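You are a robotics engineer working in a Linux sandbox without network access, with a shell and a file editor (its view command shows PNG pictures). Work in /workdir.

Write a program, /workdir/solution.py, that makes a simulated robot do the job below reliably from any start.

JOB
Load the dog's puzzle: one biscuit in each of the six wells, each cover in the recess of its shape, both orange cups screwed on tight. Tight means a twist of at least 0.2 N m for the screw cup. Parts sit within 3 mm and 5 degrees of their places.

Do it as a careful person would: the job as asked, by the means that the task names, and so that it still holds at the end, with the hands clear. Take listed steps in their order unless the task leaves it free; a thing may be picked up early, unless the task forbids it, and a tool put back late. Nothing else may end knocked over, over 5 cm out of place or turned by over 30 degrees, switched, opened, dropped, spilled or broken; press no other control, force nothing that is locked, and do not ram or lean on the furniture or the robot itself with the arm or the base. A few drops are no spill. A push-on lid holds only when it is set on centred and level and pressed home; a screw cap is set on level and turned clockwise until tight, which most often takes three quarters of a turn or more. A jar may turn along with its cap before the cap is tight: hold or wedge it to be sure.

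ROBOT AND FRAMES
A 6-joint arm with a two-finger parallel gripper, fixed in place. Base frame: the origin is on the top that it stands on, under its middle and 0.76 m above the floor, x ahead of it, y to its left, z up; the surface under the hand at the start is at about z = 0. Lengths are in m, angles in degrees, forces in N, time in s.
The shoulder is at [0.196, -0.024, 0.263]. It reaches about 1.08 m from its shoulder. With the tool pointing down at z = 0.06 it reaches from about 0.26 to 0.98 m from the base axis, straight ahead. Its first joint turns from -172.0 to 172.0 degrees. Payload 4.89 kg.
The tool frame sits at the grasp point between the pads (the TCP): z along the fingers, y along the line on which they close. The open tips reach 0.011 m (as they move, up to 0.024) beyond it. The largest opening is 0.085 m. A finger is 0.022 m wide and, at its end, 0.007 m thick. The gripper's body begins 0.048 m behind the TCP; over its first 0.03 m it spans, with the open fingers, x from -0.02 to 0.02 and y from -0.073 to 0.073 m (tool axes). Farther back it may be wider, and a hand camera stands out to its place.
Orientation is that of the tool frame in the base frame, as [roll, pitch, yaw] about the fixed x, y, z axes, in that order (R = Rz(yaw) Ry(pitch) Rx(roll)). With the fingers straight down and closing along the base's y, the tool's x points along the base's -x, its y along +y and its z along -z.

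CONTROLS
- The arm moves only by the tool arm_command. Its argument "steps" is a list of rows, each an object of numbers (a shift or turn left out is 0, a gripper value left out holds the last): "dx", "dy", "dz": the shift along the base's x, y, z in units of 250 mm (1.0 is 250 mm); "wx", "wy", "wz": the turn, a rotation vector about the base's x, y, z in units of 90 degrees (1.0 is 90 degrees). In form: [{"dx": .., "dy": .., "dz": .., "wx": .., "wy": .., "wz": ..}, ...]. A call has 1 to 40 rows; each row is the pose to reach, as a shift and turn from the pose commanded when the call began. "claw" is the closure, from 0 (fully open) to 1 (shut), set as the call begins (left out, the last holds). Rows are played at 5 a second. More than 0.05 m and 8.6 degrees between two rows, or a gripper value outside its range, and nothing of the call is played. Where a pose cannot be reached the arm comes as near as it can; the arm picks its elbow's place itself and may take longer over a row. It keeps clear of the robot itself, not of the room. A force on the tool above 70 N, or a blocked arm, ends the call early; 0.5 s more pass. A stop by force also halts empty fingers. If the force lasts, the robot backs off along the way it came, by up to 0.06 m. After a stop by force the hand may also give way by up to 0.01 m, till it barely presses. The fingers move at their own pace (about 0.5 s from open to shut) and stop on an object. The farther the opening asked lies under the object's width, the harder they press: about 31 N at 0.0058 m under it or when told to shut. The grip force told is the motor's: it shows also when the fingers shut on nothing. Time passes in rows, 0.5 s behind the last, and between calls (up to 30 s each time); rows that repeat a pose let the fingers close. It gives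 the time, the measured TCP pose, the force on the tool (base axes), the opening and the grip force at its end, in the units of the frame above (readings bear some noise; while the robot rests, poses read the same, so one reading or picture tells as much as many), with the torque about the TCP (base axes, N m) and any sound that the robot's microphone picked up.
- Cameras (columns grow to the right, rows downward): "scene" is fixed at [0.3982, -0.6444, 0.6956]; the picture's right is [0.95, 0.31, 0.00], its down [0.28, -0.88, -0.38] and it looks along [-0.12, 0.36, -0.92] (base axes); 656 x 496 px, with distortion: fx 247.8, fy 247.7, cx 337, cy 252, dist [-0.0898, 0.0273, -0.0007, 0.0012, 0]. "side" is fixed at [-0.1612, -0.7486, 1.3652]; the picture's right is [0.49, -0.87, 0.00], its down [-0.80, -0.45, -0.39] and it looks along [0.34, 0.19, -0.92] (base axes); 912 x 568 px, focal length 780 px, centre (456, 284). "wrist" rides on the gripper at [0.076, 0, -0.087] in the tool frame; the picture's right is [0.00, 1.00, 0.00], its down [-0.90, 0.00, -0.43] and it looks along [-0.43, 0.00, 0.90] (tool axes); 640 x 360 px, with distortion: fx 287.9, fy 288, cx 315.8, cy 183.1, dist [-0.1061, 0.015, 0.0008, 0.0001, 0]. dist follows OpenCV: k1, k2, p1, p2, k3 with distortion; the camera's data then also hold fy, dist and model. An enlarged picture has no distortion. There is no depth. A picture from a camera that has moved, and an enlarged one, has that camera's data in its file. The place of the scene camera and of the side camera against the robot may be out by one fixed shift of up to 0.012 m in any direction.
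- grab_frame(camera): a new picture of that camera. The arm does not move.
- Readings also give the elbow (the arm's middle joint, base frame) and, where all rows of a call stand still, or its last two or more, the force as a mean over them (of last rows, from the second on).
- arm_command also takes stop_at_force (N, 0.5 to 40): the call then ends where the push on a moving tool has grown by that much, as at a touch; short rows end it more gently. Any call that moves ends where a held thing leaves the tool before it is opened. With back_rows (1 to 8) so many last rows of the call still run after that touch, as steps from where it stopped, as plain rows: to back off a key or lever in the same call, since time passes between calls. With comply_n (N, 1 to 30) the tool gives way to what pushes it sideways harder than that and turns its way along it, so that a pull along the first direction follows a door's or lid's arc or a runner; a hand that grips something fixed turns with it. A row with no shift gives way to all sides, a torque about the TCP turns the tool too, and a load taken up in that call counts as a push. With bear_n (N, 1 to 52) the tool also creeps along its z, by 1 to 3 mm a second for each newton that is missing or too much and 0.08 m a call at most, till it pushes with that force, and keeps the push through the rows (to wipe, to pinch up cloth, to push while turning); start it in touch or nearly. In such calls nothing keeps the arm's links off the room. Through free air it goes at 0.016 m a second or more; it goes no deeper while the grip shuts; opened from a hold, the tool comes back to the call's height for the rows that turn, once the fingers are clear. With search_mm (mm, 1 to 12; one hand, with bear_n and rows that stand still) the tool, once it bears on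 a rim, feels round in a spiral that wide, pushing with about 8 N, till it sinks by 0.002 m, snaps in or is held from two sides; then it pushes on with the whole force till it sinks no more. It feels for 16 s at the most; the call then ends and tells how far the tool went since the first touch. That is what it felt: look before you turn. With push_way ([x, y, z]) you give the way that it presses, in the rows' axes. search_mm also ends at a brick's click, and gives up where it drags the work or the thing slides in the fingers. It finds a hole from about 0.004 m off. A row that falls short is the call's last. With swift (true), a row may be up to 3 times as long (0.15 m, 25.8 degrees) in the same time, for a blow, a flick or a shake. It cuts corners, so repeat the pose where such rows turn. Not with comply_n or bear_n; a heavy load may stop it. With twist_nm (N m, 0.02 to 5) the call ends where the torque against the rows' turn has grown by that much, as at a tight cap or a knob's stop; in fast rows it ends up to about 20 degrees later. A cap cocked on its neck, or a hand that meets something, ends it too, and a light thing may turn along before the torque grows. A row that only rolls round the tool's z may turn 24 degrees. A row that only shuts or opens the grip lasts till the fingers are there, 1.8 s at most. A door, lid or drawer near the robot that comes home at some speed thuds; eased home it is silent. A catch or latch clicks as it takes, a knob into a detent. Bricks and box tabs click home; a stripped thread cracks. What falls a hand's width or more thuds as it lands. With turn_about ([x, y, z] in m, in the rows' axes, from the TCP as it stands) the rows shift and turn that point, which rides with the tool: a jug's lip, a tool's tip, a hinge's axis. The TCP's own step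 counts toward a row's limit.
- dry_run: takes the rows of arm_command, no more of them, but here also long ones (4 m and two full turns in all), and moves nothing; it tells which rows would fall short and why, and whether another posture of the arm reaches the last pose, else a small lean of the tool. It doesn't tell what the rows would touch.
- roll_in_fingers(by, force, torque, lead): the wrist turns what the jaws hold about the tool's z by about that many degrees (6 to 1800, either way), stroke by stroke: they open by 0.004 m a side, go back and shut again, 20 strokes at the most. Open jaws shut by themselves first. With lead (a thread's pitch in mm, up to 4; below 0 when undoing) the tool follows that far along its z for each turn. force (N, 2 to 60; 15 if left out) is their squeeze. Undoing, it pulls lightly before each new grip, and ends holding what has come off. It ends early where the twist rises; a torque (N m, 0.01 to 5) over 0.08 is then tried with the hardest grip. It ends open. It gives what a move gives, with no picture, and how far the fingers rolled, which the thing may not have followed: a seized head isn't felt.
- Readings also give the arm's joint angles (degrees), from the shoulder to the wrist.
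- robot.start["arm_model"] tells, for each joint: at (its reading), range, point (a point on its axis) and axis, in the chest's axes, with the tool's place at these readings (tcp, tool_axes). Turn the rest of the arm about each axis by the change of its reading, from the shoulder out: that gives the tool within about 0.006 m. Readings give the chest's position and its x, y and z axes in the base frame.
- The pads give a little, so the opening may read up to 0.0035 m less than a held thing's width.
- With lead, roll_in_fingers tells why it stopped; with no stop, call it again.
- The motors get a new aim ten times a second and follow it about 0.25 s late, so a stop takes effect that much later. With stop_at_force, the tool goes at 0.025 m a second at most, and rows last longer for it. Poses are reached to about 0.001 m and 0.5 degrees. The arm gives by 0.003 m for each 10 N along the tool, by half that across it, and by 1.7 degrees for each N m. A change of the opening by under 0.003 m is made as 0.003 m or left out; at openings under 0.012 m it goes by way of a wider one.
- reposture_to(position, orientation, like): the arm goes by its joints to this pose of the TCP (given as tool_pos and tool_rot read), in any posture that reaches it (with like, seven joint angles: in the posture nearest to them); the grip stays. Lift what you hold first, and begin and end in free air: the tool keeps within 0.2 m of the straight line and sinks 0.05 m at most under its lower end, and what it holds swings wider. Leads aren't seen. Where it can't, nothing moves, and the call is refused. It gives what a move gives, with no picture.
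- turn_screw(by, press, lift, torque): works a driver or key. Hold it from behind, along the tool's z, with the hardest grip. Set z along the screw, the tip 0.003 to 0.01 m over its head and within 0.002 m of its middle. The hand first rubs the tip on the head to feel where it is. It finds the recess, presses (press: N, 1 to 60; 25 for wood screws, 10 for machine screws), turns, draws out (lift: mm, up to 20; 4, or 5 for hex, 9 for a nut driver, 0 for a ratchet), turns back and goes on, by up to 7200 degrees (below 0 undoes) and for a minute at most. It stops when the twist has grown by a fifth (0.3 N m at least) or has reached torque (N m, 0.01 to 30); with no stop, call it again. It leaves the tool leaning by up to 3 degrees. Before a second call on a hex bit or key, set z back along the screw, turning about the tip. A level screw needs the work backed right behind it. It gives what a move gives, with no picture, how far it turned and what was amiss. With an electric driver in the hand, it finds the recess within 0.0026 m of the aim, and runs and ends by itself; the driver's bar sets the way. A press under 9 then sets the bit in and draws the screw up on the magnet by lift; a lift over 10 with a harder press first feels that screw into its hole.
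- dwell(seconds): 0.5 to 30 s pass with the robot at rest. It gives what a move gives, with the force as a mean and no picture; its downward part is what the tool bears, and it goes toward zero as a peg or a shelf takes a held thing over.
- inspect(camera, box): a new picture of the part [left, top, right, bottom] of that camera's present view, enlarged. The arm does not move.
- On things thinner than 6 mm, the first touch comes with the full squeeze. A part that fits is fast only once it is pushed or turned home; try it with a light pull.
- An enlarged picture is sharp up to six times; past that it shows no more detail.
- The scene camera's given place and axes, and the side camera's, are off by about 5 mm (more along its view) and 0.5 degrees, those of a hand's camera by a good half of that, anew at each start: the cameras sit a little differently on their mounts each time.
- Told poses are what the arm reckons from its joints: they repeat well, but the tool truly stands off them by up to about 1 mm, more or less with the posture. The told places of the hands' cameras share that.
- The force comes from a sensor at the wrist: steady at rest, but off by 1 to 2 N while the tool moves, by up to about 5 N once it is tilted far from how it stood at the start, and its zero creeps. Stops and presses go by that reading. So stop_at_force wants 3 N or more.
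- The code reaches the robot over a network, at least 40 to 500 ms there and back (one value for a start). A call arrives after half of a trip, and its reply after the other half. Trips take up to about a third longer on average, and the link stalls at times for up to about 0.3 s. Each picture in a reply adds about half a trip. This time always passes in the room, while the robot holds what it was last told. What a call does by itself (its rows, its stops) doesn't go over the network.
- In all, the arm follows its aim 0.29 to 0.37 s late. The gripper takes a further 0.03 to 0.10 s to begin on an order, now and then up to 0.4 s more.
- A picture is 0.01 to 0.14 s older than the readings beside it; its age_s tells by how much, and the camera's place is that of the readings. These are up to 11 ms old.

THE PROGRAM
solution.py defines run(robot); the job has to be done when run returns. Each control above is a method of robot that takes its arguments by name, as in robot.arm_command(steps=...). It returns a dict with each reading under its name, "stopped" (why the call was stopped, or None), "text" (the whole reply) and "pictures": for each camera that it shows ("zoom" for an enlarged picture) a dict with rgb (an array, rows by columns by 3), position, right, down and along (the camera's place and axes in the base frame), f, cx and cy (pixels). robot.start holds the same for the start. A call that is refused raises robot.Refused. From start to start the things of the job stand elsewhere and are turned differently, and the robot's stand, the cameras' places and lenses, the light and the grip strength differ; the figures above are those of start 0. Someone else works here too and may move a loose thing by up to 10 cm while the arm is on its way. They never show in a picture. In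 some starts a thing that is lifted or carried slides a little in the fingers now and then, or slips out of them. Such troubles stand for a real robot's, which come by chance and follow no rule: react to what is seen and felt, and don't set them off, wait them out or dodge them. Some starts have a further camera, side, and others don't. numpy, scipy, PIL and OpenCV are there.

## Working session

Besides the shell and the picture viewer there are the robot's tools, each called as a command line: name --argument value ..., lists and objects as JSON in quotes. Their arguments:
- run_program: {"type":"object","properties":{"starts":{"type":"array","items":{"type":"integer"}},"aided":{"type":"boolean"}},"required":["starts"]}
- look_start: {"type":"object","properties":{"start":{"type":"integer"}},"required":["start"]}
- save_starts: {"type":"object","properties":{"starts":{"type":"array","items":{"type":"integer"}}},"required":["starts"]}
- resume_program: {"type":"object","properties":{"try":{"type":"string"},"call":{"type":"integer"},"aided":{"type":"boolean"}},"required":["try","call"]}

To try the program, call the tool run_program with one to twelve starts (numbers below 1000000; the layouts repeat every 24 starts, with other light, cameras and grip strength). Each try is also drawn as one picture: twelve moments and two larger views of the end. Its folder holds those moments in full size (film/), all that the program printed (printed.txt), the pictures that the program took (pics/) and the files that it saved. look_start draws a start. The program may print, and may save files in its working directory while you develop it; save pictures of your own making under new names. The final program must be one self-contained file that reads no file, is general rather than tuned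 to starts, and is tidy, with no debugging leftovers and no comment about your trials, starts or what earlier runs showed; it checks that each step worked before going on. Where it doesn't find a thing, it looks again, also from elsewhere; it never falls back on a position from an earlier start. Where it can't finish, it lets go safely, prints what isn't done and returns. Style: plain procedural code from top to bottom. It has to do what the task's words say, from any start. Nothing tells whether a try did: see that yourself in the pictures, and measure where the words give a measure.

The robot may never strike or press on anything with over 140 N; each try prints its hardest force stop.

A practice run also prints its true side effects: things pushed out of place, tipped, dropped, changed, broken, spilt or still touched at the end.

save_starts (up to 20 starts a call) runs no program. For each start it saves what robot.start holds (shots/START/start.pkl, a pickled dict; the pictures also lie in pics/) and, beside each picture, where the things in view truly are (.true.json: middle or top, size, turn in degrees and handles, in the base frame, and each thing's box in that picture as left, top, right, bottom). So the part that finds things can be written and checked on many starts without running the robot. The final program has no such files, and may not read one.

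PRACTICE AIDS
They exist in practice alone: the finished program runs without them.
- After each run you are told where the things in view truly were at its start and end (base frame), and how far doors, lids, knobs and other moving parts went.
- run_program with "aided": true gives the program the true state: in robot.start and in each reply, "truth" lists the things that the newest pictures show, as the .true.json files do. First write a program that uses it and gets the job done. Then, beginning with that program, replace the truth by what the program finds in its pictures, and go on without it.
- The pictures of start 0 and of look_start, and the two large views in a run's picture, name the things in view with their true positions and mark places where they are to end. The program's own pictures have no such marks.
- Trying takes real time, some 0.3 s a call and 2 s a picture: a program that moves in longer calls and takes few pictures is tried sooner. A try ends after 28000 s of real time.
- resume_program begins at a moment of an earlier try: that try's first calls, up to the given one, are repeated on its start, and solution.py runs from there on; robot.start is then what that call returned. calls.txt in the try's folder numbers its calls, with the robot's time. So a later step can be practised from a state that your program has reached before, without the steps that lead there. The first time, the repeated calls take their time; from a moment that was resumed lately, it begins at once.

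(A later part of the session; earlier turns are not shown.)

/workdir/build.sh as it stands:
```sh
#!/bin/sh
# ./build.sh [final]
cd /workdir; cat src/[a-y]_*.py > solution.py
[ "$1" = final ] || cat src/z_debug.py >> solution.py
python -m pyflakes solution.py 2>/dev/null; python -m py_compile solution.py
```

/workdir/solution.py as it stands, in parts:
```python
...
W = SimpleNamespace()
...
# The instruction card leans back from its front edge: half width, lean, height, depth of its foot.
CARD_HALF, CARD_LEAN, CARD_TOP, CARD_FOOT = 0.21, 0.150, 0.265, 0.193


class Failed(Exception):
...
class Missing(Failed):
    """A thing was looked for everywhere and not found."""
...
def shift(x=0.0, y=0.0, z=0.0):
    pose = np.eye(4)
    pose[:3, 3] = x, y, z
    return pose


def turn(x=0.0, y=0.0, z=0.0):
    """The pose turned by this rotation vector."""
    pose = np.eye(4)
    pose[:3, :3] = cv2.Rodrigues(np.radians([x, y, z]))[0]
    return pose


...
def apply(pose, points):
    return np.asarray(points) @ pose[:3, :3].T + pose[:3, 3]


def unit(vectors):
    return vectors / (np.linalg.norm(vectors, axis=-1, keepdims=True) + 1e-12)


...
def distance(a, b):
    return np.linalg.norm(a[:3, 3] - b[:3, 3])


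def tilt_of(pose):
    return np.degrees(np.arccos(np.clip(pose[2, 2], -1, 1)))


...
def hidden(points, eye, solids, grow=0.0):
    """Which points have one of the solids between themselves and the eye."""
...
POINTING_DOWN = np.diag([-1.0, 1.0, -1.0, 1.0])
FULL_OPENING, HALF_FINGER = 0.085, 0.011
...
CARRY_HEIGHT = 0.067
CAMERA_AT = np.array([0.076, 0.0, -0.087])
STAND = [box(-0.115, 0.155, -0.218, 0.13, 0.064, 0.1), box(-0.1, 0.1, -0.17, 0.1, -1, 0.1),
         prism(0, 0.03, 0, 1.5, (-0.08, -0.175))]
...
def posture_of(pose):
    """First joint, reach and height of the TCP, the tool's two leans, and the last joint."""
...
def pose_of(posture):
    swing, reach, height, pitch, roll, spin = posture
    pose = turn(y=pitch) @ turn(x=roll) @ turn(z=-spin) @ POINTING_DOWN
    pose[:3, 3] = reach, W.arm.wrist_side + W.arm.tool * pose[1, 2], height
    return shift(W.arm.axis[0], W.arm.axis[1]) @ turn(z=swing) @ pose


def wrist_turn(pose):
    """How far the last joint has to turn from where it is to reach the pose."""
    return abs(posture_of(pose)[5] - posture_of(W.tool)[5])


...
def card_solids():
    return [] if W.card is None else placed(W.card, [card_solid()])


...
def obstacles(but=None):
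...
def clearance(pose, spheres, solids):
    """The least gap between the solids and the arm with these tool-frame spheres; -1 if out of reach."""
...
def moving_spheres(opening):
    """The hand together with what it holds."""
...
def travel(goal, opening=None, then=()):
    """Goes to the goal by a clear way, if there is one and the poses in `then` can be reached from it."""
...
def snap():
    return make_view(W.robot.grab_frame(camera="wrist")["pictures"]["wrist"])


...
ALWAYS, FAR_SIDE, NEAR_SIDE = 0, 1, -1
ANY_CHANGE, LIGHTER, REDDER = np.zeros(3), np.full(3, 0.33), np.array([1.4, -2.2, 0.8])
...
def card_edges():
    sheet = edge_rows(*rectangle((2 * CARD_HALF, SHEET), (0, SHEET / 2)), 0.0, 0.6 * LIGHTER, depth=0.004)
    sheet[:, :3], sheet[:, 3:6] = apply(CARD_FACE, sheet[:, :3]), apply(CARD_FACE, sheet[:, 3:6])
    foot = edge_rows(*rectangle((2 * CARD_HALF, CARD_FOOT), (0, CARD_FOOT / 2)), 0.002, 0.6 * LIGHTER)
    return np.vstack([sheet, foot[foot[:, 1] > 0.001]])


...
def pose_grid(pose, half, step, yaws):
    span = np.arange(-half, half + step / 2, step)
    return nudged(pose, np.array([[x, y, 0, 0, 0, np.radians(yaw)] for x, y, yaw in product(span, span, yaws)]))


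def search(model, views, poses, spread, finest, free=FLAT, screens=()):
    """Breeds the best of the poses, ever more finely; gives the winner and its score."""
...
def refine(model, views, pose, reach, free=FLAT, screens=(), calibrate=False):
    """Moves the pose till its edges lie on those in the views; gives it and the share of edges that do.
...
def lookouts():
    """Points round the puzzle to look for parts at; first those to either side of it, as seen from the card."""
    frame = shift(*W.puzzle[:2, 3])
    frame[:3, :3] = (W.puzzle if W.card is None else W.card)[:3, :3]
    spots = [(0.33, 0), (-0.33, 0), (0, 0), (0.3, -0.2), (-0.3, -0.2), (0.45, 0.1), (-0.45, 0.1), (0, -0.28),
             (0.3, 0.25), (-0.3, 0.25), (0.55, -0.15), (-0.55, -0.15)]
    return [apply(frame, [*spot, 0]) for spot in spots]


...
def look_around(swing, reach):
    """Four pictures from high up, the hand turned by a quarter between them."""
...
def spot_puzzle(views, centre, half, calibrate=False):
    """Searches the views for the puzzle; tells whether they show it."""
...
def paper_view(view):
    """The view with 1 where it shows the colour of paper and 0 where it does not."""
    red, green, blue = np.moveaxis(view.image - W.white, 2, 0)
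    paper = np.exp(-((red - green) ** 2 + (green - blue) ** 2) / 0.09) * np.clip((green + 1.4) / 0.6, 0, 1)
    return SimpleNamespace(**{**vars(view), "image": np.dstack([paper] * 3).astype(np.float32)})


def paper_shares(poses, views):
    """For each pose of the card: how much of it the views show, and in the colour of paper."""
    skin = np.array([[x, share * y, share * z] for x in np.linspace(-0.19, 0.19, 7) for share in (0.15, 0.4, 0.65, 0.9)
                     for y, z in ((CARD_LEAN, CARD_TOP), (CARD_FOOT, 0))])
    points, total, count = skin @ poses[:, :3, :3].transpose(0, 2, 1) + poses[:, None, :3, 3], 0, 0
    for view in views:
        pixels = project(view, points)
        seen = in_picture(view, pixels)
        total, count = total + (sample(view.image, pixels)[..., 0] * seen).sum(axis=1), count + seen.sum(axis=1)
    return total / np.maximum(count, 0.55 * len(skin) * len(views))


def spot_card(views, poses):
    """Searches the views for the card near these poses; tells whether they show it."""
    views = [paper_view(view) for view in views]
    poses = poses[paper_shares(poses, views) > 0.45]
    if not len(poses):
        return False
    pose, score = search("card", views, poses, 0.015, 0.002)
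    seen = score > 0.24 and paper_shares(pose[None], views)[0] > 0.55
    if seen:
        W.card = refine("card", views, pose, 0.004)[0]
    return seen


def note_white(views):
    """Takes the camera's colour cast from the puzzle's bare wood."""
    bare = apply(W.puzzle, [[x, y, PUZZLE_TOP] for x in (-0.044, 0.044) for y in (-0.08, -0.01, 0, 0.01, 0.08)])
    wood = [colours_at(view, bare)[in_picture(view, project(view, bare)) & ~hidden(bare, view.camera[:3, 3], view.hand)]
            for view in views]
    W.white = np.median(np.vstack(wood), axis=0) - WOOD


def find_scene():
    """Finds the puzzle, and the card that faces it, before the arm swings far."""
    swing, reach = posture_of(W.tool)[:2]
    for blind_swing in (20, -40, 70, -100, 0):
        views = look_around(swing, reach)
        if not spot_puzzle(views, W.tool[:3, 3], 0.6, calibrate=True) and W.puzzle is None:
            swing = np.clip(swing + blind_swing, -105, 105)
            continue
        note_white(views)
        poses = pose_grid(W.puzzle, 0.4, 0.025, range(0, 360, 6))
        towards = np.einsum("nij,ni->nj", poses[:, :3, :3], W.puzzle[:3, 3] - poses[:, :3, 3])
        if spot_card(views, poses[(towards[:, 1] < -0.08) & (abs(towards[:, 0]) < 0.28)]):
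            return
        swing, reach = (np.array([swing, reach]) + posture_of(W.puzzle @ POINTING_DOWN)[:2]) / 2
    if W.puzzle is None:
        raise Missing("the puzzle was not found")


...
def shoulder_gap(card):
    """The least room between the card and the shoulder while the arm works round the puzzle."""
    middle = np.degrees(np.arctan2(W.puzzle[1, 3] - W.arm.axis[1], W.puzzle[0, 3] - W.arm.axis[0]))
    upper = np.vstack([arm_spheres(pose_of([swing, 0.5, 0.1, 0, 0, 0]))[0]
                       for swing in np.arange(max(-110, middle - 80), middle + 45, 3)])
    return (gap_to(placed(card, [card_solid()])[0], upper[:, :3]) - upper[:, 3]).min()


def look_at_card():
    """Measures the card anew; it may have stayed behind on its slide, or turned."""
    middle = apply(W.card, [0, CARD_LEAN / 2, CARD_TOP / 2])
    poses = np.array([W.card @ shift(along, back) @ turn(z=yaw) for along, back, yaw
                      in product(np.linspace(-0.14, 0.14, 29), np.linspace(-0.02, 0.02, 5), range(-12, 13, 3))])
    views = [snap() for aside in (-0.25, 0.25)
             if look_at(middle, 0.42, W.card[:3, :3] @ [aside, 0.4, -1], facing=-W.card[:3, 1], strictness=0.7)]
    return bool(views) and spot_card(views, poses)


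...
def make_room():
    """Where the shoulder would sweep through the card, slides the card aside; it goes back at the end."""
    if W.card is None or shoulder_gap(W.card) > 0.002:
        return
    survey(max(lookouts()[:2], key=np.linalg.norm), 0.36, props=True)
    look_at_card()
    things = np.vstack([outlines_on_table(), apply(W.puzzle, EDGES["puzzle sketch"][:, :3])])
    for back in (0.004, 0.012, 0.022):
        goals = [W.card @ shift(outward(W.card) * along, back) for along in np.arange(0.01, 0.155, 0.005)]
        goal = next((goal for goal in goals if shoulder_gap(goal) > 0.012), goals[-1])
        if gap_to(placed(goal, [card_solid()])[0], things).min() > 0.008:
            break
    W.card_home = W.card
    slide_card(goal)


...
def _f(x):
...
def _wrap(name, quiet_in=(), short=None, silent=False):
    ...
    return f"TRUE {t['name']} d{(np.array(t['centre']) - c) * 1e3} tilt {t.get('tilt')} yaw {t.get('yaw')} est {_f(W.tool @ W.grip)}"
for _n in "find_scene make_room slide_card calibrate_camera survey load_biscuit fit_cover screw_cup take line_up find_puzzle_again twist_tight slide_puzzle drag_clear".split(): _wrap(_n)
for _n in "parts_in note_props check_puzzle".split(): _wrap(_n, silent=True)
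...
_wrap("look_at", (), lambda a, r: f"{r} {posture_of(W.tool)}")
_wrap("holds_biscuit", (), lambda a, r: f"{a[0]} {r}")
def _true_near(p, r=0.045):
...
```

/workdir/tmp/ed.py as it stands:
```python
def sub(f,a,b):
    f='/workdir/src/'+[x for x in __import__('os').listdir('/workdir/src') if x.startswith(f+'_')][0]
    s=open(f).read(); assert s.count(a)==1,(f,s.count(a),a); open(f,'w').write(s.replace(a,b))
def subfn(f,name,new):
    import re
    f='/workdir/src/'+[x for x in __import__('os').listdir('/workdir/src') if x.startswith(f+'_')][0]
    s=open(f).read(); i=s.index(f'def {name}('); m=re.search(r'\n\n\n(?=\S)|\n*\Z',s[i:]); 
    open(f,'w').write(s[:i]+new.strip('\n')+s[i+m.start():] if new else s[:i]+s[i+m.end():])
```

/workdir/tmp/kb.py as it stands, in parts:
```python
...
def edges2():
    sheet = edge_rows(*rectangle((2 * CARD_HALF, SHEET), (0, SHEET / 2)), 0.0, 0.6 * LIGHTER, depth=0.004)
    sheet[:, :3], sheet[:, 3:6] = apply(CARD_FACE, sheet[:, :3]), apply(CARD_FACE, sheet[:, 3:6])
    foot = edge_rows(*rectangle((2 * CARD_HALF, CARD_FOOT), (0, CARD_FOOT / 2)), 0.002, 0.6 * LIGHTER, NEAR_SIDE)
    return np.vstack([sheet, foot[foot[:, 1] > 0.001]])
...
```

View /workdir/tmp/a.png

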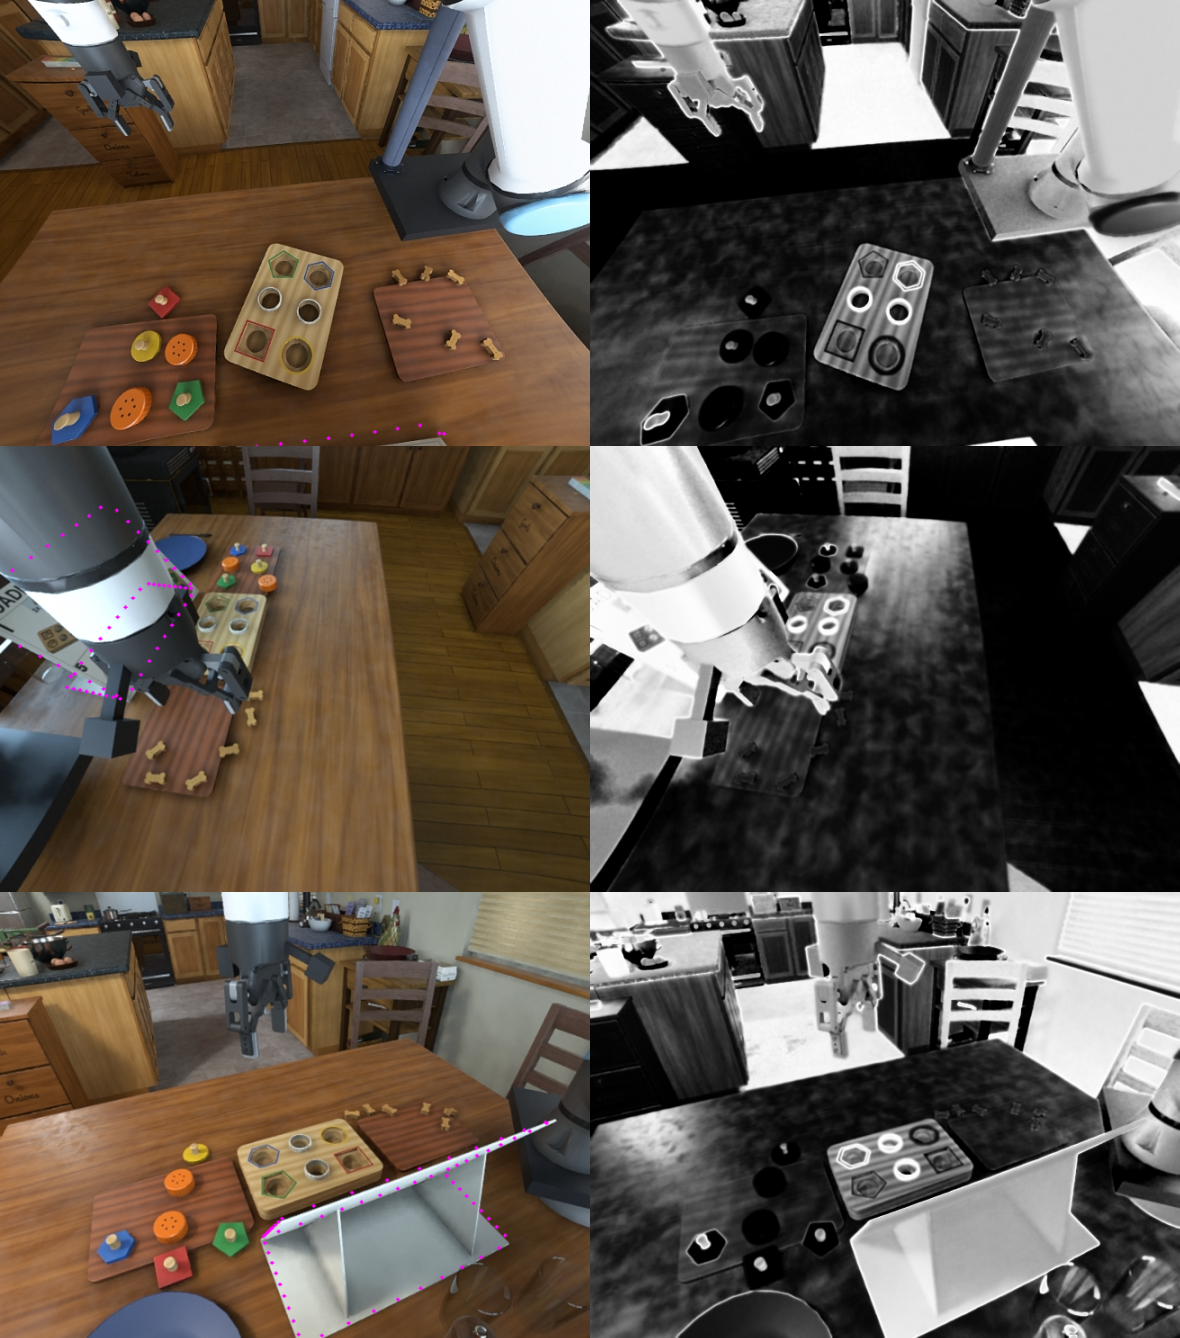

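```bash
cd /workdir; rm -rf tmp/src_036; cp -r src tmp/src_036; cd tmp; cat > e1.py <<'E'
from ed import *
sub('d',"(0, CARD_FOOT / 2)), 0.002, 0.6 * LIGHTER)","(0, CARD_FOOT / 2)), 0.002, 0.6 * LIGHTER, NEAR_SIDE)")
sub('b',"CAMERA_AT = np.array([0.076, 0.0, -0.087])\n","""# The hand camera's place in the tool frame, and its line of sight through the part of the picture free of fingers.
CAMERA_AT, SIGHT = np.array([0.076, 0.0, -0.087]), unit(np.array([-0.26, 0.0, 0.97]))
""")
subfn('c','look_at','''
def askew(pose, direction):
    """The angle between this direction and the hand camera's line of sight with the tool at the pose."""
    return np.degrees(np.arccos(np.clip(pose[:3, :3] @ SIGHT @ unit(np.array(direction, float)), -1, 1)))


def glance_at(point):
    """Leans the raised hand till its camera points at the point; the arm does not swing for it."""
    def cost(pose):
        way = point - apply(pose, CAMERA_AT)
        return (askew(pose, way) + 60 * abs(np.linalg.norm(way) - 0.65) + 0.15 * (180 - tilt_of(pose))
                + 0.03 * wrist_turn(pose))

    swing, leans = posture_of(W.tool)[0], range(-45, 46, 15)
    poses = [pose_of([swing, reach, 0.5, pitch, roll, spin])
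             for reach, pitch, roll, spin in product((0.35, 0.5, 0.65), leans, leans, range(-150, 151, 30))]
    return any(map(travel, sorted(poses, key=cost)[:40]))


def look_at(point, span, slant=(0, 0, -1), facing=None, strictness=1.0):
    """Brings the hand camera to `span` from the point, looking as nearly along `slant` as it can.

    With `facing`, the picture's downward direction is to be that one.
    """
    swing = np.degrees(np.arctan2(point[1] - W.arm.axis[1], point[0] - W.arm.axis[0]))
    choices = []
    for spin, pitch, roll in product(range(0, 360, 30), (-45, -30, -15, 0, 15, 30), (-30, -15, 0, 15, 30, 45)):
        pose = turn(z=swing) @ turn(y=pitch, x=roll) @ turn(z=spin) @ POINTING_DOWN
        pose[:3, 3] = point - pose[:3, :3] @ (CAMERA_AT + span * SIGHT)
        cost = strictness * askew(pose, slant) + 0.3 * np.hypot(pitch, roll) + 0.06 * wrist_turn(pose)
        choices.append((cost + (0 if facing is None else 40 * (1 + pose[:3, 0] @ facing)), pose))
    opening = W.opening if W.held else FULL_OPENING
    spheres, solids, screens = moving_spheres(opening), obstacles(), STAND + card_solids()
    clear = (pose for _, pose in sorted(choices, key=lambda choice: choice[0])
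             if clearance(pose, spheres, solids) > 0.01
             and not hidden(point[None], apply(pose, CAMERA_AT), screens, -0.003))
    return any(travel(pose, None if W.held else opening) for pose in islice(clear, 8))
''')
sub('a',"CARD_HALF, CARD_LEAN, CARD_TOP, CARD_FOOT = 0.21, 0.150, 0.265, 0.193\n","CARD_HALF, CARD_LEAN, CARD_TOP, CARD_FOOT = 0.21, 0.150, 0.265, 0.193\nCARD_MIDDLE = (0.0, CARD_LEAN / 2, CARD_TOP / 2)\n")
sub('e',"return total / np.maximum(count, 0.55 * len(skin) * len(views))","return total / np.maximum(count, len(skin))")
subfn('e','spot_card','''
def likeliest_card(views, poses):
    """The place of the card near these poses that fits the views best, and its score."""
    views = [paper_view(view) for view in views]
    poses = poses[np.argsort(-paper_shares(poses, views))[:len(poses) // 8]]
    pose, score = search("card", views, poses, 0.015, 0.002)
    return refine("card", views, pose, 0.004)[0], score * min(1.0, paper_shares(pose[None], views)[0] / 0.6) ** 2


def look_at_card():
    """Measures the card anew from the front; tells whether the pictures show it about where it was."""
    poses = np.array([W.card @ shift(along, back) @ turn(z=yaw) for along, back, yaw
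                      in product(np.linspace(-0.14, 0.14, 29), np.linspace(-0.03, 0.03, 7), range(-12, 13, 3))])
    slants = [W.card[:3, :3] @ [aside, 0.4, -1] for aside in (-0.25, 0.25)]
    views = [snap() for slant in slants if look_at(apply(W.card, CARD_MIDDLE), 0.42, slant, -W.card[:3, 1], 0.7)]
    pose, score = likeliest_card(views, poses) if views else (None, 0.0)
    if score > 0.3:
        W.card = pose
    return score > 0.3


def find_card(views):
    """Glances at the likeliest place of the card, which faces the puzzle, till a look from the front bears it out."""
    poses = pose_grid(W.puzzle, 0.4, 0.025, range(0, 360, 6))
    towards = np.einsum("nij,ni->nj", poses[:, :3, :3], W.puzzle[:3, 3] - poses[:, :3, 3])
    poses = poses[(towards[:, 1] < -0.08) & (abs(towards[:, 0]) < 0.28)]
    guess, _ = likeliest_card(views, poses)
    for doubt in range(8):
        aim = guess
        if glance_at(apply(aim, CARD_MIDDLE)):
            views.append(snap())
        guess, score = likeliest_card(views, poses)
        if distance(guess, aim) < 0.05 and score > 0.27 - 0.03 * doubt:
            W.card = guess
            if look_at_card():
                return
            poses = poses[np.linalg.norm(poses[:, :3, 3] - guess[:3, 3], axis=1) > 0.05]
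    raise Missing("the card, which the arm has to keep clear of, was not found")
''')
subfn('e','find_scene','''
def find_scene():
    """Finds the puzzle and the card before the arm swings far."""
    swing, reach = posture_of(W.tool)[:2]
    for blind_swing in (0, 20, -20, 50, -50, 80):
        views = look_around(np.clip(swing + blind_swing, min(swing, -105), 105), reach)
        if spot_puzzle(views, W.tool[:3, 3], 0.6, calibrate=True):
            note_white(views)
            return find_card(views)
    raise Missing("the puzzle was not found")
''')
subfn('g','look_at_card','')
sub('g',"    if W.card is None or shoulder_gap(W.card) > 0.002:","    if shoulder_gap(W.card) > 0.002:")
sub('g',"    look_at_card()\n    things","    things")
sub('e',"frame[:3, :3] = (W.puzzle if W.card is None else W.card)[:3, :3]","frame[:3, :3] = W.card[:3, :3]")
sub('z','"find_scene make_room','"find_scene look_at_card make_room')
sub('z','_wrap("holds_biscuit"','_wrap("glance_at", (), lambda a, r: f"{r} {posture_of(W.tool)}")\n_wrap("likeliest_card", (), lambda a, r: f"{_f(r)}")\n_wrap("holds_biscuit"')
E
python e1.py; cd ..; ./build.sh; cat > tmp/x_card.py <<'E'


def load_puzzle(undone):
    find_scene()
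    print("CARD", _f(W.card))
    undone.clear()
E
cat tmp/x_card.py >> solution.py; grep -n "spot_card" src/*
```

```text
(no output)
```

run_program --starts '[173,149,122,113,150,148,172,116,166,178,157,160]'

```text
start 173: the program ran to its end; ended at 39 s after 22 calls; force stops 0; side effects: none; picture: runs/037_start173/film.png
truly, at the start (base frame, m): dog puzzle middle [0.256, -0.508, 0.024], turned 155.0 degrees; bone biscuit middle [0.247, -0.084, 0.016], turned 38.0 degrees; bone biscuit middle [0.224, -0.151, 0.012], turned -47.0 degrees; bone biscuit middle [0.413, -0.085, 0.016], turned 14.0 degrees; bone biscuit middle [0.223, -0.228, 0.012], turned -170.0 degrees; bone biscuit middle [0.381, -0.163, 0.016], turned 131.0 degrees; bone biscuit middle [0.325, -0.264, 0.016], turned 59.0 degrees; square cover middle [0.202, -0.807, 0.016], turned -42.0 degrees; pentagon cover middle [0.405, -0.725, 0.026], turned -90.0 degrees; round cover middle [0.298, -0.825, 0.026], turned -90.0 degrees; hexagon cover middle [0.402, -0.925, 0.026], turned -90.0 degrees; screw cup middle [0.314, -0.744, 0.022], turned 8.0 degrees; screw cup middle [0.402, -0.825, 0.022], turned -90.0 degrees
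truly, at the end (base frame, m): dog puzzle middle [0.256, -0.508, 0.024], turned 155.0 degrees; bone biscuit middle [0.247, -0.084, 0.016], turned 38.0 degrees; bone biscuit middle [0.224, -0.151, 0.012], turned -47.0 degrees; bone biscuit middle [0.413, -0.085, 0.016], turned 14.0 degrees; bone biscuit middle [0.223, -0.228, 0.012], turned -170.0 degrees; bone biscuit middle [0.381, -0.163, 0.016], turned 131.0 degrees; bone biscuit middle [0.325, -0.264, 0.016], turned 59.0 degrees; square cover middle [0.202, -0.807, 0.016], turned -42.0 degrees; pentagon cover middle [0.405, -0.725, 0.026], turned -90.0 degrees; round cover middle [0.298, -0.825, 0.026], turned -90.0 degrees; hexagon cover middle [0.402, -0.925, 0.026], turned -90.0 degrees; screw cup middle [0.314, -0.744, 0.022], turned 8.0 degrees; screw cup middle [0.402, -0.825, 0.022], turned -90.0 degrees; leaflet middle [0.615, -0.476, 0.133], turned -93.0 degrees
CARD <521.5 -469.7 0.0 y-93.3 t0.0>
The puzzle is loaded.

start 149: the program ran to its end; ended at 35 s after 16 calls; force stops 0; side effects: none; picture: runs/037_start149/film.png
truly, at the start (base frame, m): dog puzzle middle [0.256, -0.508, 0.024], turned 155.0 degrees; bone biscuit middle [0.247, -0.084, 0.016], turned 38.0 degrees; bone biscuit middle [0.224, -0.151, 0.012], turned -47.0 degrees; bone biscuit middle [0.413, -0.085, 0.016], turned 14.0 degrees; bone biscuit middle [0.223, -0.228, 0.012], turned -170.0 degrees; bone biscuit middle [0.381, -0.163, 0.016], turned 131.0 degrees; bone biscuit middle [0.325, -0.264, 0.016], turned 59.0 degrees; square cover middle [0.202, -0.807, 0.016], turned -42.0 degrees; pentagon cover middle [0.405, -0.725, 0.026], turned -90.0 degrees; round cover middle [0.298, -0.825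, 0.026], turned -90.0 degrees; hexagon cover middle [0.402, -0.925, 0.026], turned -90.0 degrees; screw cup middle [0.314, -0.744, 0.022], turned 8.0 degrees; screw cup middle [0.402, -0.825, 0.022], turned -90.0 degrees
truly, at the end (base frame, m): dog puzzle middle [0.256, -0.508, 0.024], turned 155.0 degrees; bone biscuit middle [0.247, -0.084, 0.016], turned 38.0 degrees; bone biscuit middle [0.224, -0.151, 0.012], turned -47.0 degrees; bone biscuit middle [0.413, -0.085, 0.016], turned 14.0 degrees; bone biscuit middle [0.223, -0.228, 0.012], turned -170.0 degrees; bone biscuit middle [0.381, -0.163, 0.016], turned 131.0 degrees; bone biscuit middle [0.325, -0.264, 0.016], turned 59.0 degrees; square cover middle [0.202, -0.807, 0.016], turned -42.0 degrees; pentagon cover middle [0.405, -0.725, 0.026], turned -90.0 degrees; round cover middle [0.298, -0.825, 0.026], turned -90.0 degrees; hexagon cover middle [0.402, -0.925, 0.026], turned -90.0 degrees; screw cup middle [0.314, -0.744, 0.022], turned 8.0 degrees; screw cup middle [0.402, -0.825, 0.022], turned -90.0 degrees
CARD <521.1 -469.8 0.0 y-93.2 t0.0>
The puzzle is loaded.

start 122: the program ran to its end; ended at 44 s after 19 calls; force stops 0; side effects: none; picture: runs/037_start122/film.png
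truly, at the start (base frame, m): dog puzzle middle [0.58, -0.35, 0.024], turned 180.0 degrees; bone biscuit middle [0.8, -0.238, 0.011], turned 12.0 degrees; bone biscuit middle [0.751, -0.341, 0.012], turned 105.0 degrees; bone biscuit middle [0.874, -0.253, 0.016], turned 92.0 degrees; bone biscuit middle [0.934, -0.295, 0.016], turned 4.0 degrees; bone biscuit middle [1.05, -0.241, 0.006], turned 157.0 degrees; bone biscuit middle [0.896, -0.363, 0.016], turned 169.0 degrees; square cover middle [0.175, -0.298, 0.026], turned 180.0 degrees; pentagon cover middle [0.365, -0.437, 0.026], turned 95.0 degrees; round cover middle [0.333, -0.206, 0.016], turned 98.0 degrees; hexagon cover middle [0.175, -0.402, 0.026], turned 180.0 degrees; screw cup middle [0.375, -0.298, 0.022], turned 180.0 degrees; screw cup middle [0.216, -0.474, 0.018], turned -2.0 degrees
truly, at the end (base frame, m): dog puzzle middle [0.58, -0.35, 0.024], turned 180.0 degrees; bone biscuit middle [0.8, -0.238, 0.011], turned 12.0 degrees; bone biscuit middle [0.751, -0.341, 0.012], turned 105.0 degrees; bone biscuit middle [0.874, -0.253, 0.016], turned 92.0 degrees; bone biscuit middle [0.934, -0.295, 0.016], turned 4.0 degrees; bone biscuit middle [1.05, -0.241, 0.006], turned 157.0 degrees; bone biscuit middle [0.896, -0.363, 0.016], turned 169.0 degrees; square cover middle [0.175, -0.298, 0.026], turned 180.0 degrees; pentagon cover middle [0.365, -0.437, 0.026], turned 95.0 degrees; round cover middle [0.333, -0.206, 0.016], turned 98.0 degrees; hexagon cover middle [0.175, -0.402, 0.026], turned 180.0 degrees; screw cup middle [0.375, -0.298, 0.022], turned 180.0 degrees; screw cup middle [0.216, -0.474, 0.018], turned -2.0 degrees; leaflet middle [0.687, -0.594, 0.133], turned -179.0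 degrees
CARD <682.4 -498.6 0.0 y-178.7 t0.0>
The puzzle is loaded.

start 113: the program ran to its end; ended at 45 s after 22 calls; force stops 0; side effects: none; picture: runs/037_start113/film.png
truly, at the start (base frame, m): dog puzzle middle [0.552, -0.173, 0.024], turned 42.0 degrees; bone biscuit middle [0.359, 0.161, 0.016], turned -9.0 degrees; bone biscuit middle [0.384, 0.304, 0.006], turned 122.0 degrees; bone biscuit middle [0.283, 0.224, 0.006], turned 127.0 degrees; bone biscuit middle [0.343, 0.004, 0.014], turned -79.0 degrees; bone biscuit middle [0.407, 0.071, 0.016], turned 160.0 degrees; bone biscuit middle [0.412, -0.099, 0.006], turned -125.0 degrees; square cover middle [0.724, -0.404, 0.021], turned 24.0 degrees; pentagon cover middle [0.806, -0.213, 0.026], turned -44.0 degrees; round cover middle [0.802, -0.36, 0.026], turned -44.0 degrees; hexagon cover middle [0.947, -0.355, 0.026], turned -44.0 degrees; screw cup middle [0.621, -0.33, 0.012], turned -53.0 degrees; screw cup middle [0.727, -0.249, 0.022], turned 49.0 degrees
truly, at the end (base frame, m): dog puzzle middle [0.552, -0.173, 0.024], turned 42.0 degrees; bone biscuit middle [0.359, 0.161, 0.016], turned -9.0 degrees; bone biscuit middle [0.384, 0.304, 0.006], turned 122.0 degrees; bone biscuit middle [0.283, 0.224, 0.006], turned 127.0 degrees; bone biscuit middle [0.343, 0.004, 0.014], turned -79.0 degrees; bone biscuit middle [0.407, 0.071, 0.016], turned 160.0 degrees; bone biscuit middle [0.412, -0.099, 0.006], turned -125.0 degrees; square cover middle [0.724, -0.404, 0.021], turned 24.0 degrees; pentagon cover middle [0.806, -0.213, 0.026], turned -44.0 degrees; round cover middle [0.802, -0.36, 0.026], turned -44.0 degrees; hexagon cover middle [0.947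, -0.355, 0.026], turned -44.0 degrees; screw cup middle [0.621, -0.33, 0.012], turned -53.0 degrees; screw cup middle [0.727, -0.249, 0.022], turned 49.0 degrees; leaflet middle [0.758, 0.103, 0.133], turned -40.0 degrees
CARD <699.1 29.4 0.0 y-39.3 t0.0>
The puzzle is loaded.

start 150: the program ran to its end; ended at 36 s after 19 calls; force stops 0; side effects: none; picture: runs/037_start150/film.png
truly, at the start (base frame, m): dog puzzle middle [0.58, 0.156, 0.024], turned 45.0 degrees; bone biscuit middle [0.297, -0.106, 0.016], turned 91.0 degrees; bone biscuit middle [0.445, -0.115, 0.016], turned -27.0 degrees; bone biscuit middle [0.285, -0.174, 0.012], turned 52.0 degrees; bone biscuit middle [0.501, -0.109, 0.006], turned 134.0 degrees; bone biscuit middle [0.351, -0.158, 0.016], turned 85.0 degrees; bone biscuit middle [0.539, -0.071, 0.006], turned 16.0 degrees; square cover middle [0.709, 0.469, 0.021], turned -43.0 degrees; pentagon cover middle [0.645, 0.384, 0.023], turned -44.0 degrees; round cover middle [0.847, 0.212, 0.016], turned 69.0 degrees; hexagon cover middle [0.829, 0.479, 0.026], turned 45.0 degrees; screw cup middle [0.813, 0.311, 0.022], turned -5.0 degrees; screw cup middle [0.759, 0.408, 0.022], turned 45.0 degrees; biscuit board middle [0.364, -0.06, 0.005], turned 45.0 degrees
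truly, at the end (base frame, m): dog puzzle middle [0.58, 0.156, 0.024], turned 45.0 degrees; bone biscuit middle [0.297, -0.106, 0.016], turned 91.0 degrees; bone biscuit middle [0.445, -0.115, 0.016], turned -27.0 degrees; bone biscuit middle [0.285, -0.174, 0.012], turned 52.0 degrees; bone biscuit middle [0.501, -0.109, 0.006], turned 134.0 degrees; bone biscuit middle [0.351, -0.158, 0.016], turned 85.0 degrees; bone biscuit middle [0.539, -0.071, 0.006], turned 16.0 degrees; square cover middle [0.709, 0.469, 0.021], turned -43.0 degrees; pentagon cover middle [0.645, 0.384, 0.023], turned -44.0 degrees; round cover middle [0.847, 0.212, 0.016], turned 69.0 degrees; hexagon cover middle [0.829, 0.479, 0.026], turned 45.0 degrees; screw cup middle [0.813, 0.311, 0.022], turned -5.0 degrees; screw cup middle [0.759, 0.408, 0.022], turned 45.0 degrees; leaflet middle [0.379, 0.281, 0.133], turned 44.0 degrees
CARD <447.0 212.4 0.0 y44.6 t0.0>
The puzzle is loaded.

start 148: the program ran to its end; ended at 46 s after 22 calls; force stops 0; side effects: none; picture: runs/037_start148/film.png
truly, at the start (base frame, m): dog puzzle middle [0.51, -0.354, 0.024], turned -179.0 degrees; bone biscuit middle [0.042, -0.255, 0.006], turned 115.0 degrees; bone biscuit middle [0.312, -0.361, 0.016], turned -52.0 degrees; bone biscuit middle [0.252, -0.233, 0.016], turned -169.0 degrees; bone biscuit middle [0.316, -0.3, 0.016], turned 103.0 degrees; bone biscuit middle [0.162, -0.361, 0.015], turned -66.0 degrees; bone biscuit middle [0.107, -0.348, 0.016], turned -133.0 degrees; square cover middle [0.925, -0.302, 0.026], turned 0.0 degrees; pentagon cover middle [0.766, -0.397, 0.016], turned -174.0 degrees; round cover middle [0.825, -0.302, 0.026], turned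 0.0 degrees; hexagon cover middle [0.925, -0.198, 0.026], turned 0.0 degrees; screw cup middle [0.705, -0.289, 0.022], turned 23.0 degrees; screw cup middle [0.766, -0.174, 0.022], turned -149.0 degrees; pillar candle middle [0.609, 0.18, 0.067], turned 2.0 degrees; pepper mill middle [0.524, 0.183, 0.09], turned 100.0 degrees; pillar candle middle [0.696, 0.177, 0.047], turned -1.0 degrees
truly, at the end (base frame, m): dog puzzle middle [0.51, -0.354, 0.024], turned -179.0 degrees; bone biscuit middle [0.042, -0.255, 0.006], turned 115.0 degrees; bone biscuit middle [0.312, -0.361, 0.016], turned -52.0 degrees; bone biscuit middle [0.252, -0.233, 0.016], turned -169.0 degrees; bone biscuit middle [0.316, -0.3, 0.016], turned 103.0 degrees; bone biscuit middle [0.162, -0.361, 0.015], turned -66.0 degrees; bone biscuit middle [0.107, -0.348, 0.016], turned -133.0 degrees; square cover middle [0.925, -0.302, 0.026], turned 0.0 degrees; pentagon cover middle [0.766, -0.397, 0.016], turned -174.0 degrees; round cover middle [0.825, -0.302, 0.026], turned 0.0 degrees; hexagon cover middle [0.925, -0.198, 0.026], turned 0.0 degrees; screw cup middle [0.705, -0.289, 0.022], turned 23.0 degrees; screw cup middle [0.766, -0.174, 0.022], turned -149.0 degrees; leaflet middle [0.462, -0.007, 0.133], turned -7.0 degrees
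CARD <452.2 -97.6 0.0 y-6.5 t0.0>
The puzzle is loaded.

start 172: the program ran to its end; ended at 37 s after 19 calls; force stops 0; side effects: none; picture: runs/037_start172/film.png
truly, at the start (base frame, m): dog puzzle middle [0.51, -0.354, 0.024], turned -179.0 degrees; bone biscuit middle [0.042, -0.255, 0.006], turned 115.0 degrees; bone biscuit middle [0.312, -0.361, 0.016], turned -52.0 degrees; bone biscuit middle [0.252, -0.233, 0.016], turned -169.0 degrees; bone biscuit middle [0.316, -0.3, 0.016], turned 103.0 degrees; bone biscuit middle [0.162, -0.361, 0.015], turned -66.0 degrees; bone biscuit middle [0.107, -0.348, 0.016], turned -133.0 degrees; square cover middle [0.925, -0.302, 0.026], turned 0.0 degrees; pentagon cover middle [0.766, -0.397, 0.016], turned -174.0 degrees; round cover middle [0.825, -0.302, 0.026], turned 0.0 degrees; hexagon cover middle [0.925, -0.198, 0.026], turned 0.0 degrees; screw cup middle [0.705, -0.289, 0.022], turned 23.0 degrees; screw cup middle [0.766, -0.174, 0.022], turned -149.0 degrees; pillar candle middle [0.609, 0.18, 0.067], turned 2.0 degrees; pepper mill middle [0.524, 0.183, 0.09], turned 100.0 degrees; pillar candle middle [0.696, 0.177, 0.047], turned -1.0 degrees
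truly, at the end (base frame, m): dog puzzle middle [0.51, -0.354, 0.024], turned -179.0 degrees; bone biscuit middle [0.042, -0.255, 0.006], turned 115.0 degrees; bone biscuit middle [0.312, -0.361, 0.016], turned -52.0 degrees; bone biscuit middle [0.252, -0.233, 0.016], turned -169.0 degrees; bone biscuit middle [0.316, -0.3, 0.016], turned 103.0 degrees; bone biscuit middle [0.162, -0.361, 0.015], turned -66.0 degrees; bone biscuit middle [0.107, -0.348, 0.016], turned -133.0 degrees; square cover middle [0.925, -0.302, 0.026], turned 0.0 degrees; pentagon cover middle [0.766, -0.397, 0.016], turned -174.0 degrees; round cover middle [0.825, -0.302, 0.026], turned 0.0 degrees; hexagon cover middle [0.925, -0.198, 0.026], turned 0.0 degrees; screw cup middle [0.705, -0.289, 0.022], turned 23.0 degrees; screw cup middle [0.766, -0.174, 0.022], turned -149.0 degrees; leaflet middle [0.462, -0.007, 0.133], turned -7.0 degrees
CARD <451.5 -102.7 0.0 y-6.5 t0.0>
The puzzle is loaded.

start 116: the program ran to its end; ended at 41 s after 19 calls; force stops 0; side effects: none; picture: runs/037_start116/film.png
truly, at the start (base frame, m): dog puzzle middle [0.52, -0.35, 0.024], turned 0.0 degrees; bone biscuit middle [0.098, -0.335, 0.016], turned -26.0 degrees; bone biscuit middle [0.089, -0.498, 0.006], turned -49.0 degrees; bone biscuit middle [0.282, -0.345, 0.016], turned 7.0 degrees; bone biscuit middle [0.113, -0.278, 0.016], turned -99.0 degrees; bone biscuit middle [0.075, -0.412, 0.006], turned -92.0 degrees; bone biscuit middle [0.352, -0.497, 0.006], turned -101.0 degrees; square cover middle [0.925, -0.402, 0.026], turned 0.0 degrees; pentagon cover middle [0.708, -0.25, 0.026], turned -98.0 degrees; round cover middle [0.811, -0.448, 0.026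], turned -171.0 degrees; hexagon cover middle [0.925, -0.298, 0.026], turned 0.0 degrees; screw cup middle [0.717, -0.384, 0.022], turned 60.0 degrees; screw cup middle [0.72, -0.492, 0.012], turned 110.0 degrees; biscuit board middle [0.215, -0.35, 0.005], turned 0.0 degrees
truly, at the end (base frame, m): dog puzzle middle [0.52, -0.35, 0.024], turned 0.0 degrees; bone biscuit middle [0.098, -0.335, 0.016], turned -26.0 degrees; bone biscuit middle [0.089, -0.498, 0.006], turned -49.0 degrees; bone biscuit middle [0.282, -0.345, 0.016], turned 7.0 degrees; bone biscuit middle [0.113, -0.278, 0.016], turned -99.0 degrees; bone biscuit middle [0.075, -0.412, 0.006], turned -92.0 degrees; bone biscuit middle [0.352, -0.497, 0.006], turned -101.0 degrees; square cover middle [0.925, -0.402, 0.026], turned 0.0 degrees; pentagon cover middle [0.708, -0.25, 0.026], turned -98.0 degrees; round cover middle [0.811, -0.448, 0.026], turned -171.0 degrees; hexagon cover middle [0.925, -0.298, 0.026], turned 0.0 degrees; screw cup middle [0.717, -0.384, 0.022], turned 60.0 degrees; screw cup middle [0.72, -0.492, 0.012], turned 110.0 degrees; leaflet middle [0.522, -0.083, 0.133], turned 0.0 degrees
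CARD <521.3 -177.7 0.0 y0.2 t0.0>
The puzzle is loaded.

start 166: the program ran to its end; ended at 39 s after 22 calls; force stops 0; side effects: none; picture: runs/037_start166/film.png
truly, at the start (base frame, m): dog puzzle middle [0.615, 0.12, 0.024], turned 45.0 degrees; bone biscuit middle [0.427, -0.051, 0.016], turned -101.0 degrees; bone biscuit middle [0.442, -0.216, 0.012], turned -69.0 degrees; bone biscuit middle [0.535, -0.039, 0.011], turned -49.0 degrees; bone biscuit middle [0.378, -0.149, 0.016], turned -53.0 degrees; bone biscuit middle [0.355, -0.293, 0.006], turned -66.0 degrees; bone biscuit middle [0.34, -0.233, 0.012], turned 61.0 degrees; square cover middle [0.938, 0.37, 0.026], turned 45.0 degrees; pentagon cover middle [0.691, 0.353, 0.025], turned -99.0 degrees; round cover middle [0.83, 0.307, 0.026], turned -126.0 degrees; hexagon cover middle [0.865, 0.443, 0.026], turned 45.0 degrees; screw cup middle [0.91, 0.229, 0.017], turned -64.0 degrees; screw cup middle [0.786, 0.233, 0.022], turned 122.0 degrees; biscuit board middle [0.4, -0.095, 0.005], turned 45.0 degrees
truly, at the end (base frame, m): dog puzzle middle [0.615, 0.12, 0.024], turned 45.0 degrees; bone biscuit middle [0.427, -0.051, 0.016], turned -101.0 degrees; bone biscuit middle [0.442, -0.216, 0.012], turned -69.0 degrees; bone biscuit middle [0.535, -0.039, 0.011], turned -49.0 degrees; bone biscuit middle [0.378, -0.149, 0.016], turned -53.0 degrees; bone biscuit middle [0.355, -0.293, 0.006], turned -66.0 degrees; bone biscuit middle [0.34, -0.233, 0.012], turned 61.0 degrees; square cover middle [0.938, 0.37, 0.026], turned 45.0 degrees; pentagon cover middle [0.691, 0.353, 0.025], turned -99.0 degrees; round cover middle [0.83, 0.307, 0.026], turned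 -126.0 degrees; hexagon cover middle [0.865, 0.443, 0.026], turned 45.0 degrees; screw cup middle [0.91, 0.229, 0.017], turned -64.0 degrees; screw cup middle [0.786, 0.233, 0.022], turned 122.0 degrees; leaflet middle [0.432, 0.304, 0.133], turned 45.0 degrees
CARD <500.7 235.0 0.0 y45.4 t0.0>
The puzzle is loaded.

start 178: the program ran to its end; ended at 43 s after 22 calls; force stops 0; side effects: none; picture: runs/037_start178/film.png
truly, at the start (base frame, m): dog puzzle middle [0.47, -0.3, 0.024], turned 0.0 degrees; bone biscuit middle [0.085, -0.439, 0.011], turned -178.0 degrees; bone biscuit middle [0.137, -0.271, 0.016], turned 123.0 degrees; bone biscuit middle [0.17, -0.352, 0.016], turned -48.0 degrees; bone biscuit middle [-0.004, -0.389, 0.006], turned 77.0 degrees; bone biscuit middle [0.0, -0.319, 0.006], turned -106.0 degrees; bone biscuit middle [0.253, -0.329, 0.016], turned 48.0 degrees; square cover middle [0.875, -0.352, 0.026], turned 0.0 degrees; pentagon cover middle [0.675, -0.244, 0.026], turned 0.0 degrees; round cover middle [0.675, -0.327, 0.026], turned 22.0 degrees; hexagon cover middle [0.875, -0.248, 0.026], turned 0.0 degrees; screw cup middle [0.691, -0.432, 0.017], turned 48.0 degrees; screw cup middle [0.775, -0.248, 0.022], turned 0.0 degrees; pepper mill middle [0.476, 0.133, 0.09], turned 102.0 degrees; leaflet middle [0.409, -0.048, 0.133], turned -2.0 degrees; drinking glass middle [0.362, 0.138, 0.055], turned 97.0 degrees
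truly, at the end (base frame, m): dog puzzle middle [0.47, -0.3, 0.024], turned 0.0 degrees; bone biscuit middle [0.085, -0.439, 0.011], turned -178.0 degrees; bone biscuit middle [0.137, -0.271, 0.016], turned 123.0 degrees; bone biscuit middle [0.17, -0.352, 0.016], turned -48.0 degrees; bone biscuit middle [-0.004, -0.389, 0.006], turned 77.0 degrees; bone biscuit middle [0.0, -0.319, 0.006], turned -106.0 degrees; bone biscuit middle [0.253, -0.329, 0.016], turned 48.0 degrees; square cover middle [0.875, -0.352, 0.026], turned 0.0 degrees; pentagon cover middle [0.675, -0.244, 0.026], turned 0.0 degrees; round cover middle [0.675, -0.327, 0.026], turned 22.0 degrees; hexagon cover middle [0.875, -0.248, 0.026], turned 0.0 degrees; screw cup middle [0.691, -0.432, 0.017], turned 48.0 degrees; screw cup middle [0.775, -0.248, 0.022], turned 0.0 degrees; leaflet middle [0.409, -0.048, 0.133], turned -2.0 degrees
CARD <405.7 -148.5 0.0 y-2.2 t0.0>
The puzzle is loaded.

start 157: the program ran to its end; ended at 35 s after 19 calls; force stops 0; side effects: none; picture: runs/037_start157/film.png
truly, at the start (base frame, m): dog puzzle middle [0.495, -0.441, 0.024], turned 78.0 degrees; bone biscuit middle [0.05, -0.314, 0.006], turned 32.0 degrees; bone biscuit middle [0.155, -0.316, 0.016], turned -31.0 degrees; bone biscuit middle [0.259, -0.454, 0.014], turned 41.0 degrees; bone biscuit middle [0.096, -0.4, 0.016], turned -15.0 degrees; bone biscuit middle [0.041, -0.412, 0.006], turned 99.0 degrees; bone biscuit middle [0.338, -0.394, 0.016], turned -87.0 degrees; square cover middle [0.859, -0.224, 0.021], turned 87.0 degrees; pentagon cover middle [0.687, -0.296, 0.026], turned -178.0 degrees; round cover middle [0.825, -0.402, 0.026], turned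 0.0 degrees; hexagon cover middle [0.925, -0.298, 0.026], turned 0.0 degrees; screw cup middle [0.754, -0.492, 0.012], turned 62.0 degrees; screw cup middle [0.767, -0.278, 0.022], turned 173.0 degrees; pepper mill middle [0.527, 0.071, 0.09], turned 100.0 degrees; leaflet middle [0.402, -0.106, 0.133], turned -7.0 degrees; pillar candle middle [0.612, 0.075, 0.067], turned -2.0 degrees
truly, at the end (base frame, m): dog puzzle middle [0.495, -0.441, 0.024], turned 78.0 degrees; bone biscuit middle [0.05, -0.314, 0.006], turned 32.0 degrees; bone biscuit middle [0.155, -0.316, 0.016], turned -31.0 degrees; bone biscuit middle [0.259, -0.454, 0.014], turned 41.0 degrees; bone biscuit middle [0.096, -0.4, 0.016], turned -15.0 degrees; bone biscuit middle [0.041, -0.412, 0.006], turned 99.0 degrees; bone biscuit middle [0.338, -0.394, 0.016], turned -87.0 degrees; square cover middle [0.859, -0.224, 0.021], turned 87.0 degrees; pentagon cover middle [0.687, -0.296, 0.026], turned -178.0 degrees; round cover middle [0.825, -0.402, 0.026], turned 0.0 degrees; hexagon cover middle [0.925, -0.298, 0.026], turned 0.0 degrees; screw cup middle [0.754, -0.492, 0.012], turned 62.0 degrees; screw cup middle [0.767, -0.278, 0.022], turned 173.0 degrees; leaflet middle [0.402, -0.106, 0.133], turned -7.0 degrees
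CARD <386.8 -201.0 0.0 y-7.2 t0.0>
The puzzle is loaded.

start 160: the program ran to its end; ended at 34 s after 19 calls; force stops 0; side effects: none; picture: runs/037_start160/film.png
truly, at the start (base frame, m): dog puzzle middle [0.46, -0.359, 0.024], turned 172.0 degrees; bone biscuit middle [0.236, -0.388, 0.016], turned 4.0 degrees; bone biscuit middle [0.1, -0.281, 0.016], turned 127.0 degrees; bone biscuit middle [0.255, -0.444, 0.006], turned 143.0 degrees; bone biscuit middle [0.264, -0.283, 0.016], turned 164.0 degrees; bone biscuit middle [0.061, -0.392, 0.016], turned 145.0 degrees; bone biscuit middle [0.164, -0.368, 0.016], turned 99.0 degrees; square cover middle [0.875, -0.352, 0.026], turned 0.0 degrees; pentagon cover middle [0.675, -0.245, 0.026], turned 0.0 degrees; round cover middle [0.775, -0.352, 0.026], turned 0.0 degrees; hexagon cover middle [0.875, -0.248, 0.026], turned 0.0 degrees; screw cup middle [0.718, -0.44, 0.012], turned 160.0 degrees; screw cup middle [0.683, -0.354, 0.022], turned -170.0 degrees; leaflet middle [0.471, -0.027, 0.133], turned 0.0 degrees; pillar candle middle [0.558, 0.135, 0.067], turned 0.0 degrees; pepper mill middle [0.47, 0.135, 0.09], turned 100.0 degrees
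truly, at the end (base frame, m): dog puzzle middle [0.46, -0.359, 0.024], turned 172.0 degrees; bone biscuit middle [0.236, -0.388, 0.016], turned 4.0 degrees; bone biscuit middle [0.1, -0.281, 0.016], turned 127.0 degrees; bone biscuit middle [0.255, -0.444, 0.006], turned 143.0 degrees; bone biscuit middle [0.264, -0.283, 0.016], turned 164.0 degrees; bone biscuit middle [0.061, -0.392, 0.016], turned 145.0 degrees; bone biscuit middle [0.164, -0.368, 0.016], turned 99.0 degrees; square cover middle [0.875, -0.352, 0.026], turned 0.0 degrees; pentagon cover middle [0.675, -0.245, 0.026], turned 0.0 degrees; round cover middle [0.775, -0.352, 0.026], turned 0.0 degrees; hexagon cover middle [0.875, -0.248, 0.026], turned 0.0 degrees; screw cup middle [0.718, -0.44, 0.012], turned 160.0 degrees; screw cup middle [0.683, -0.354, 0.022], turned -170.0 degrees; leaflet middle [0.471, -0.027, 0.133], turned 0.0 degrees
CARD <470.1 -125.2 0.0 y-0.1 t0.0>
The puzzle is loaded.
```

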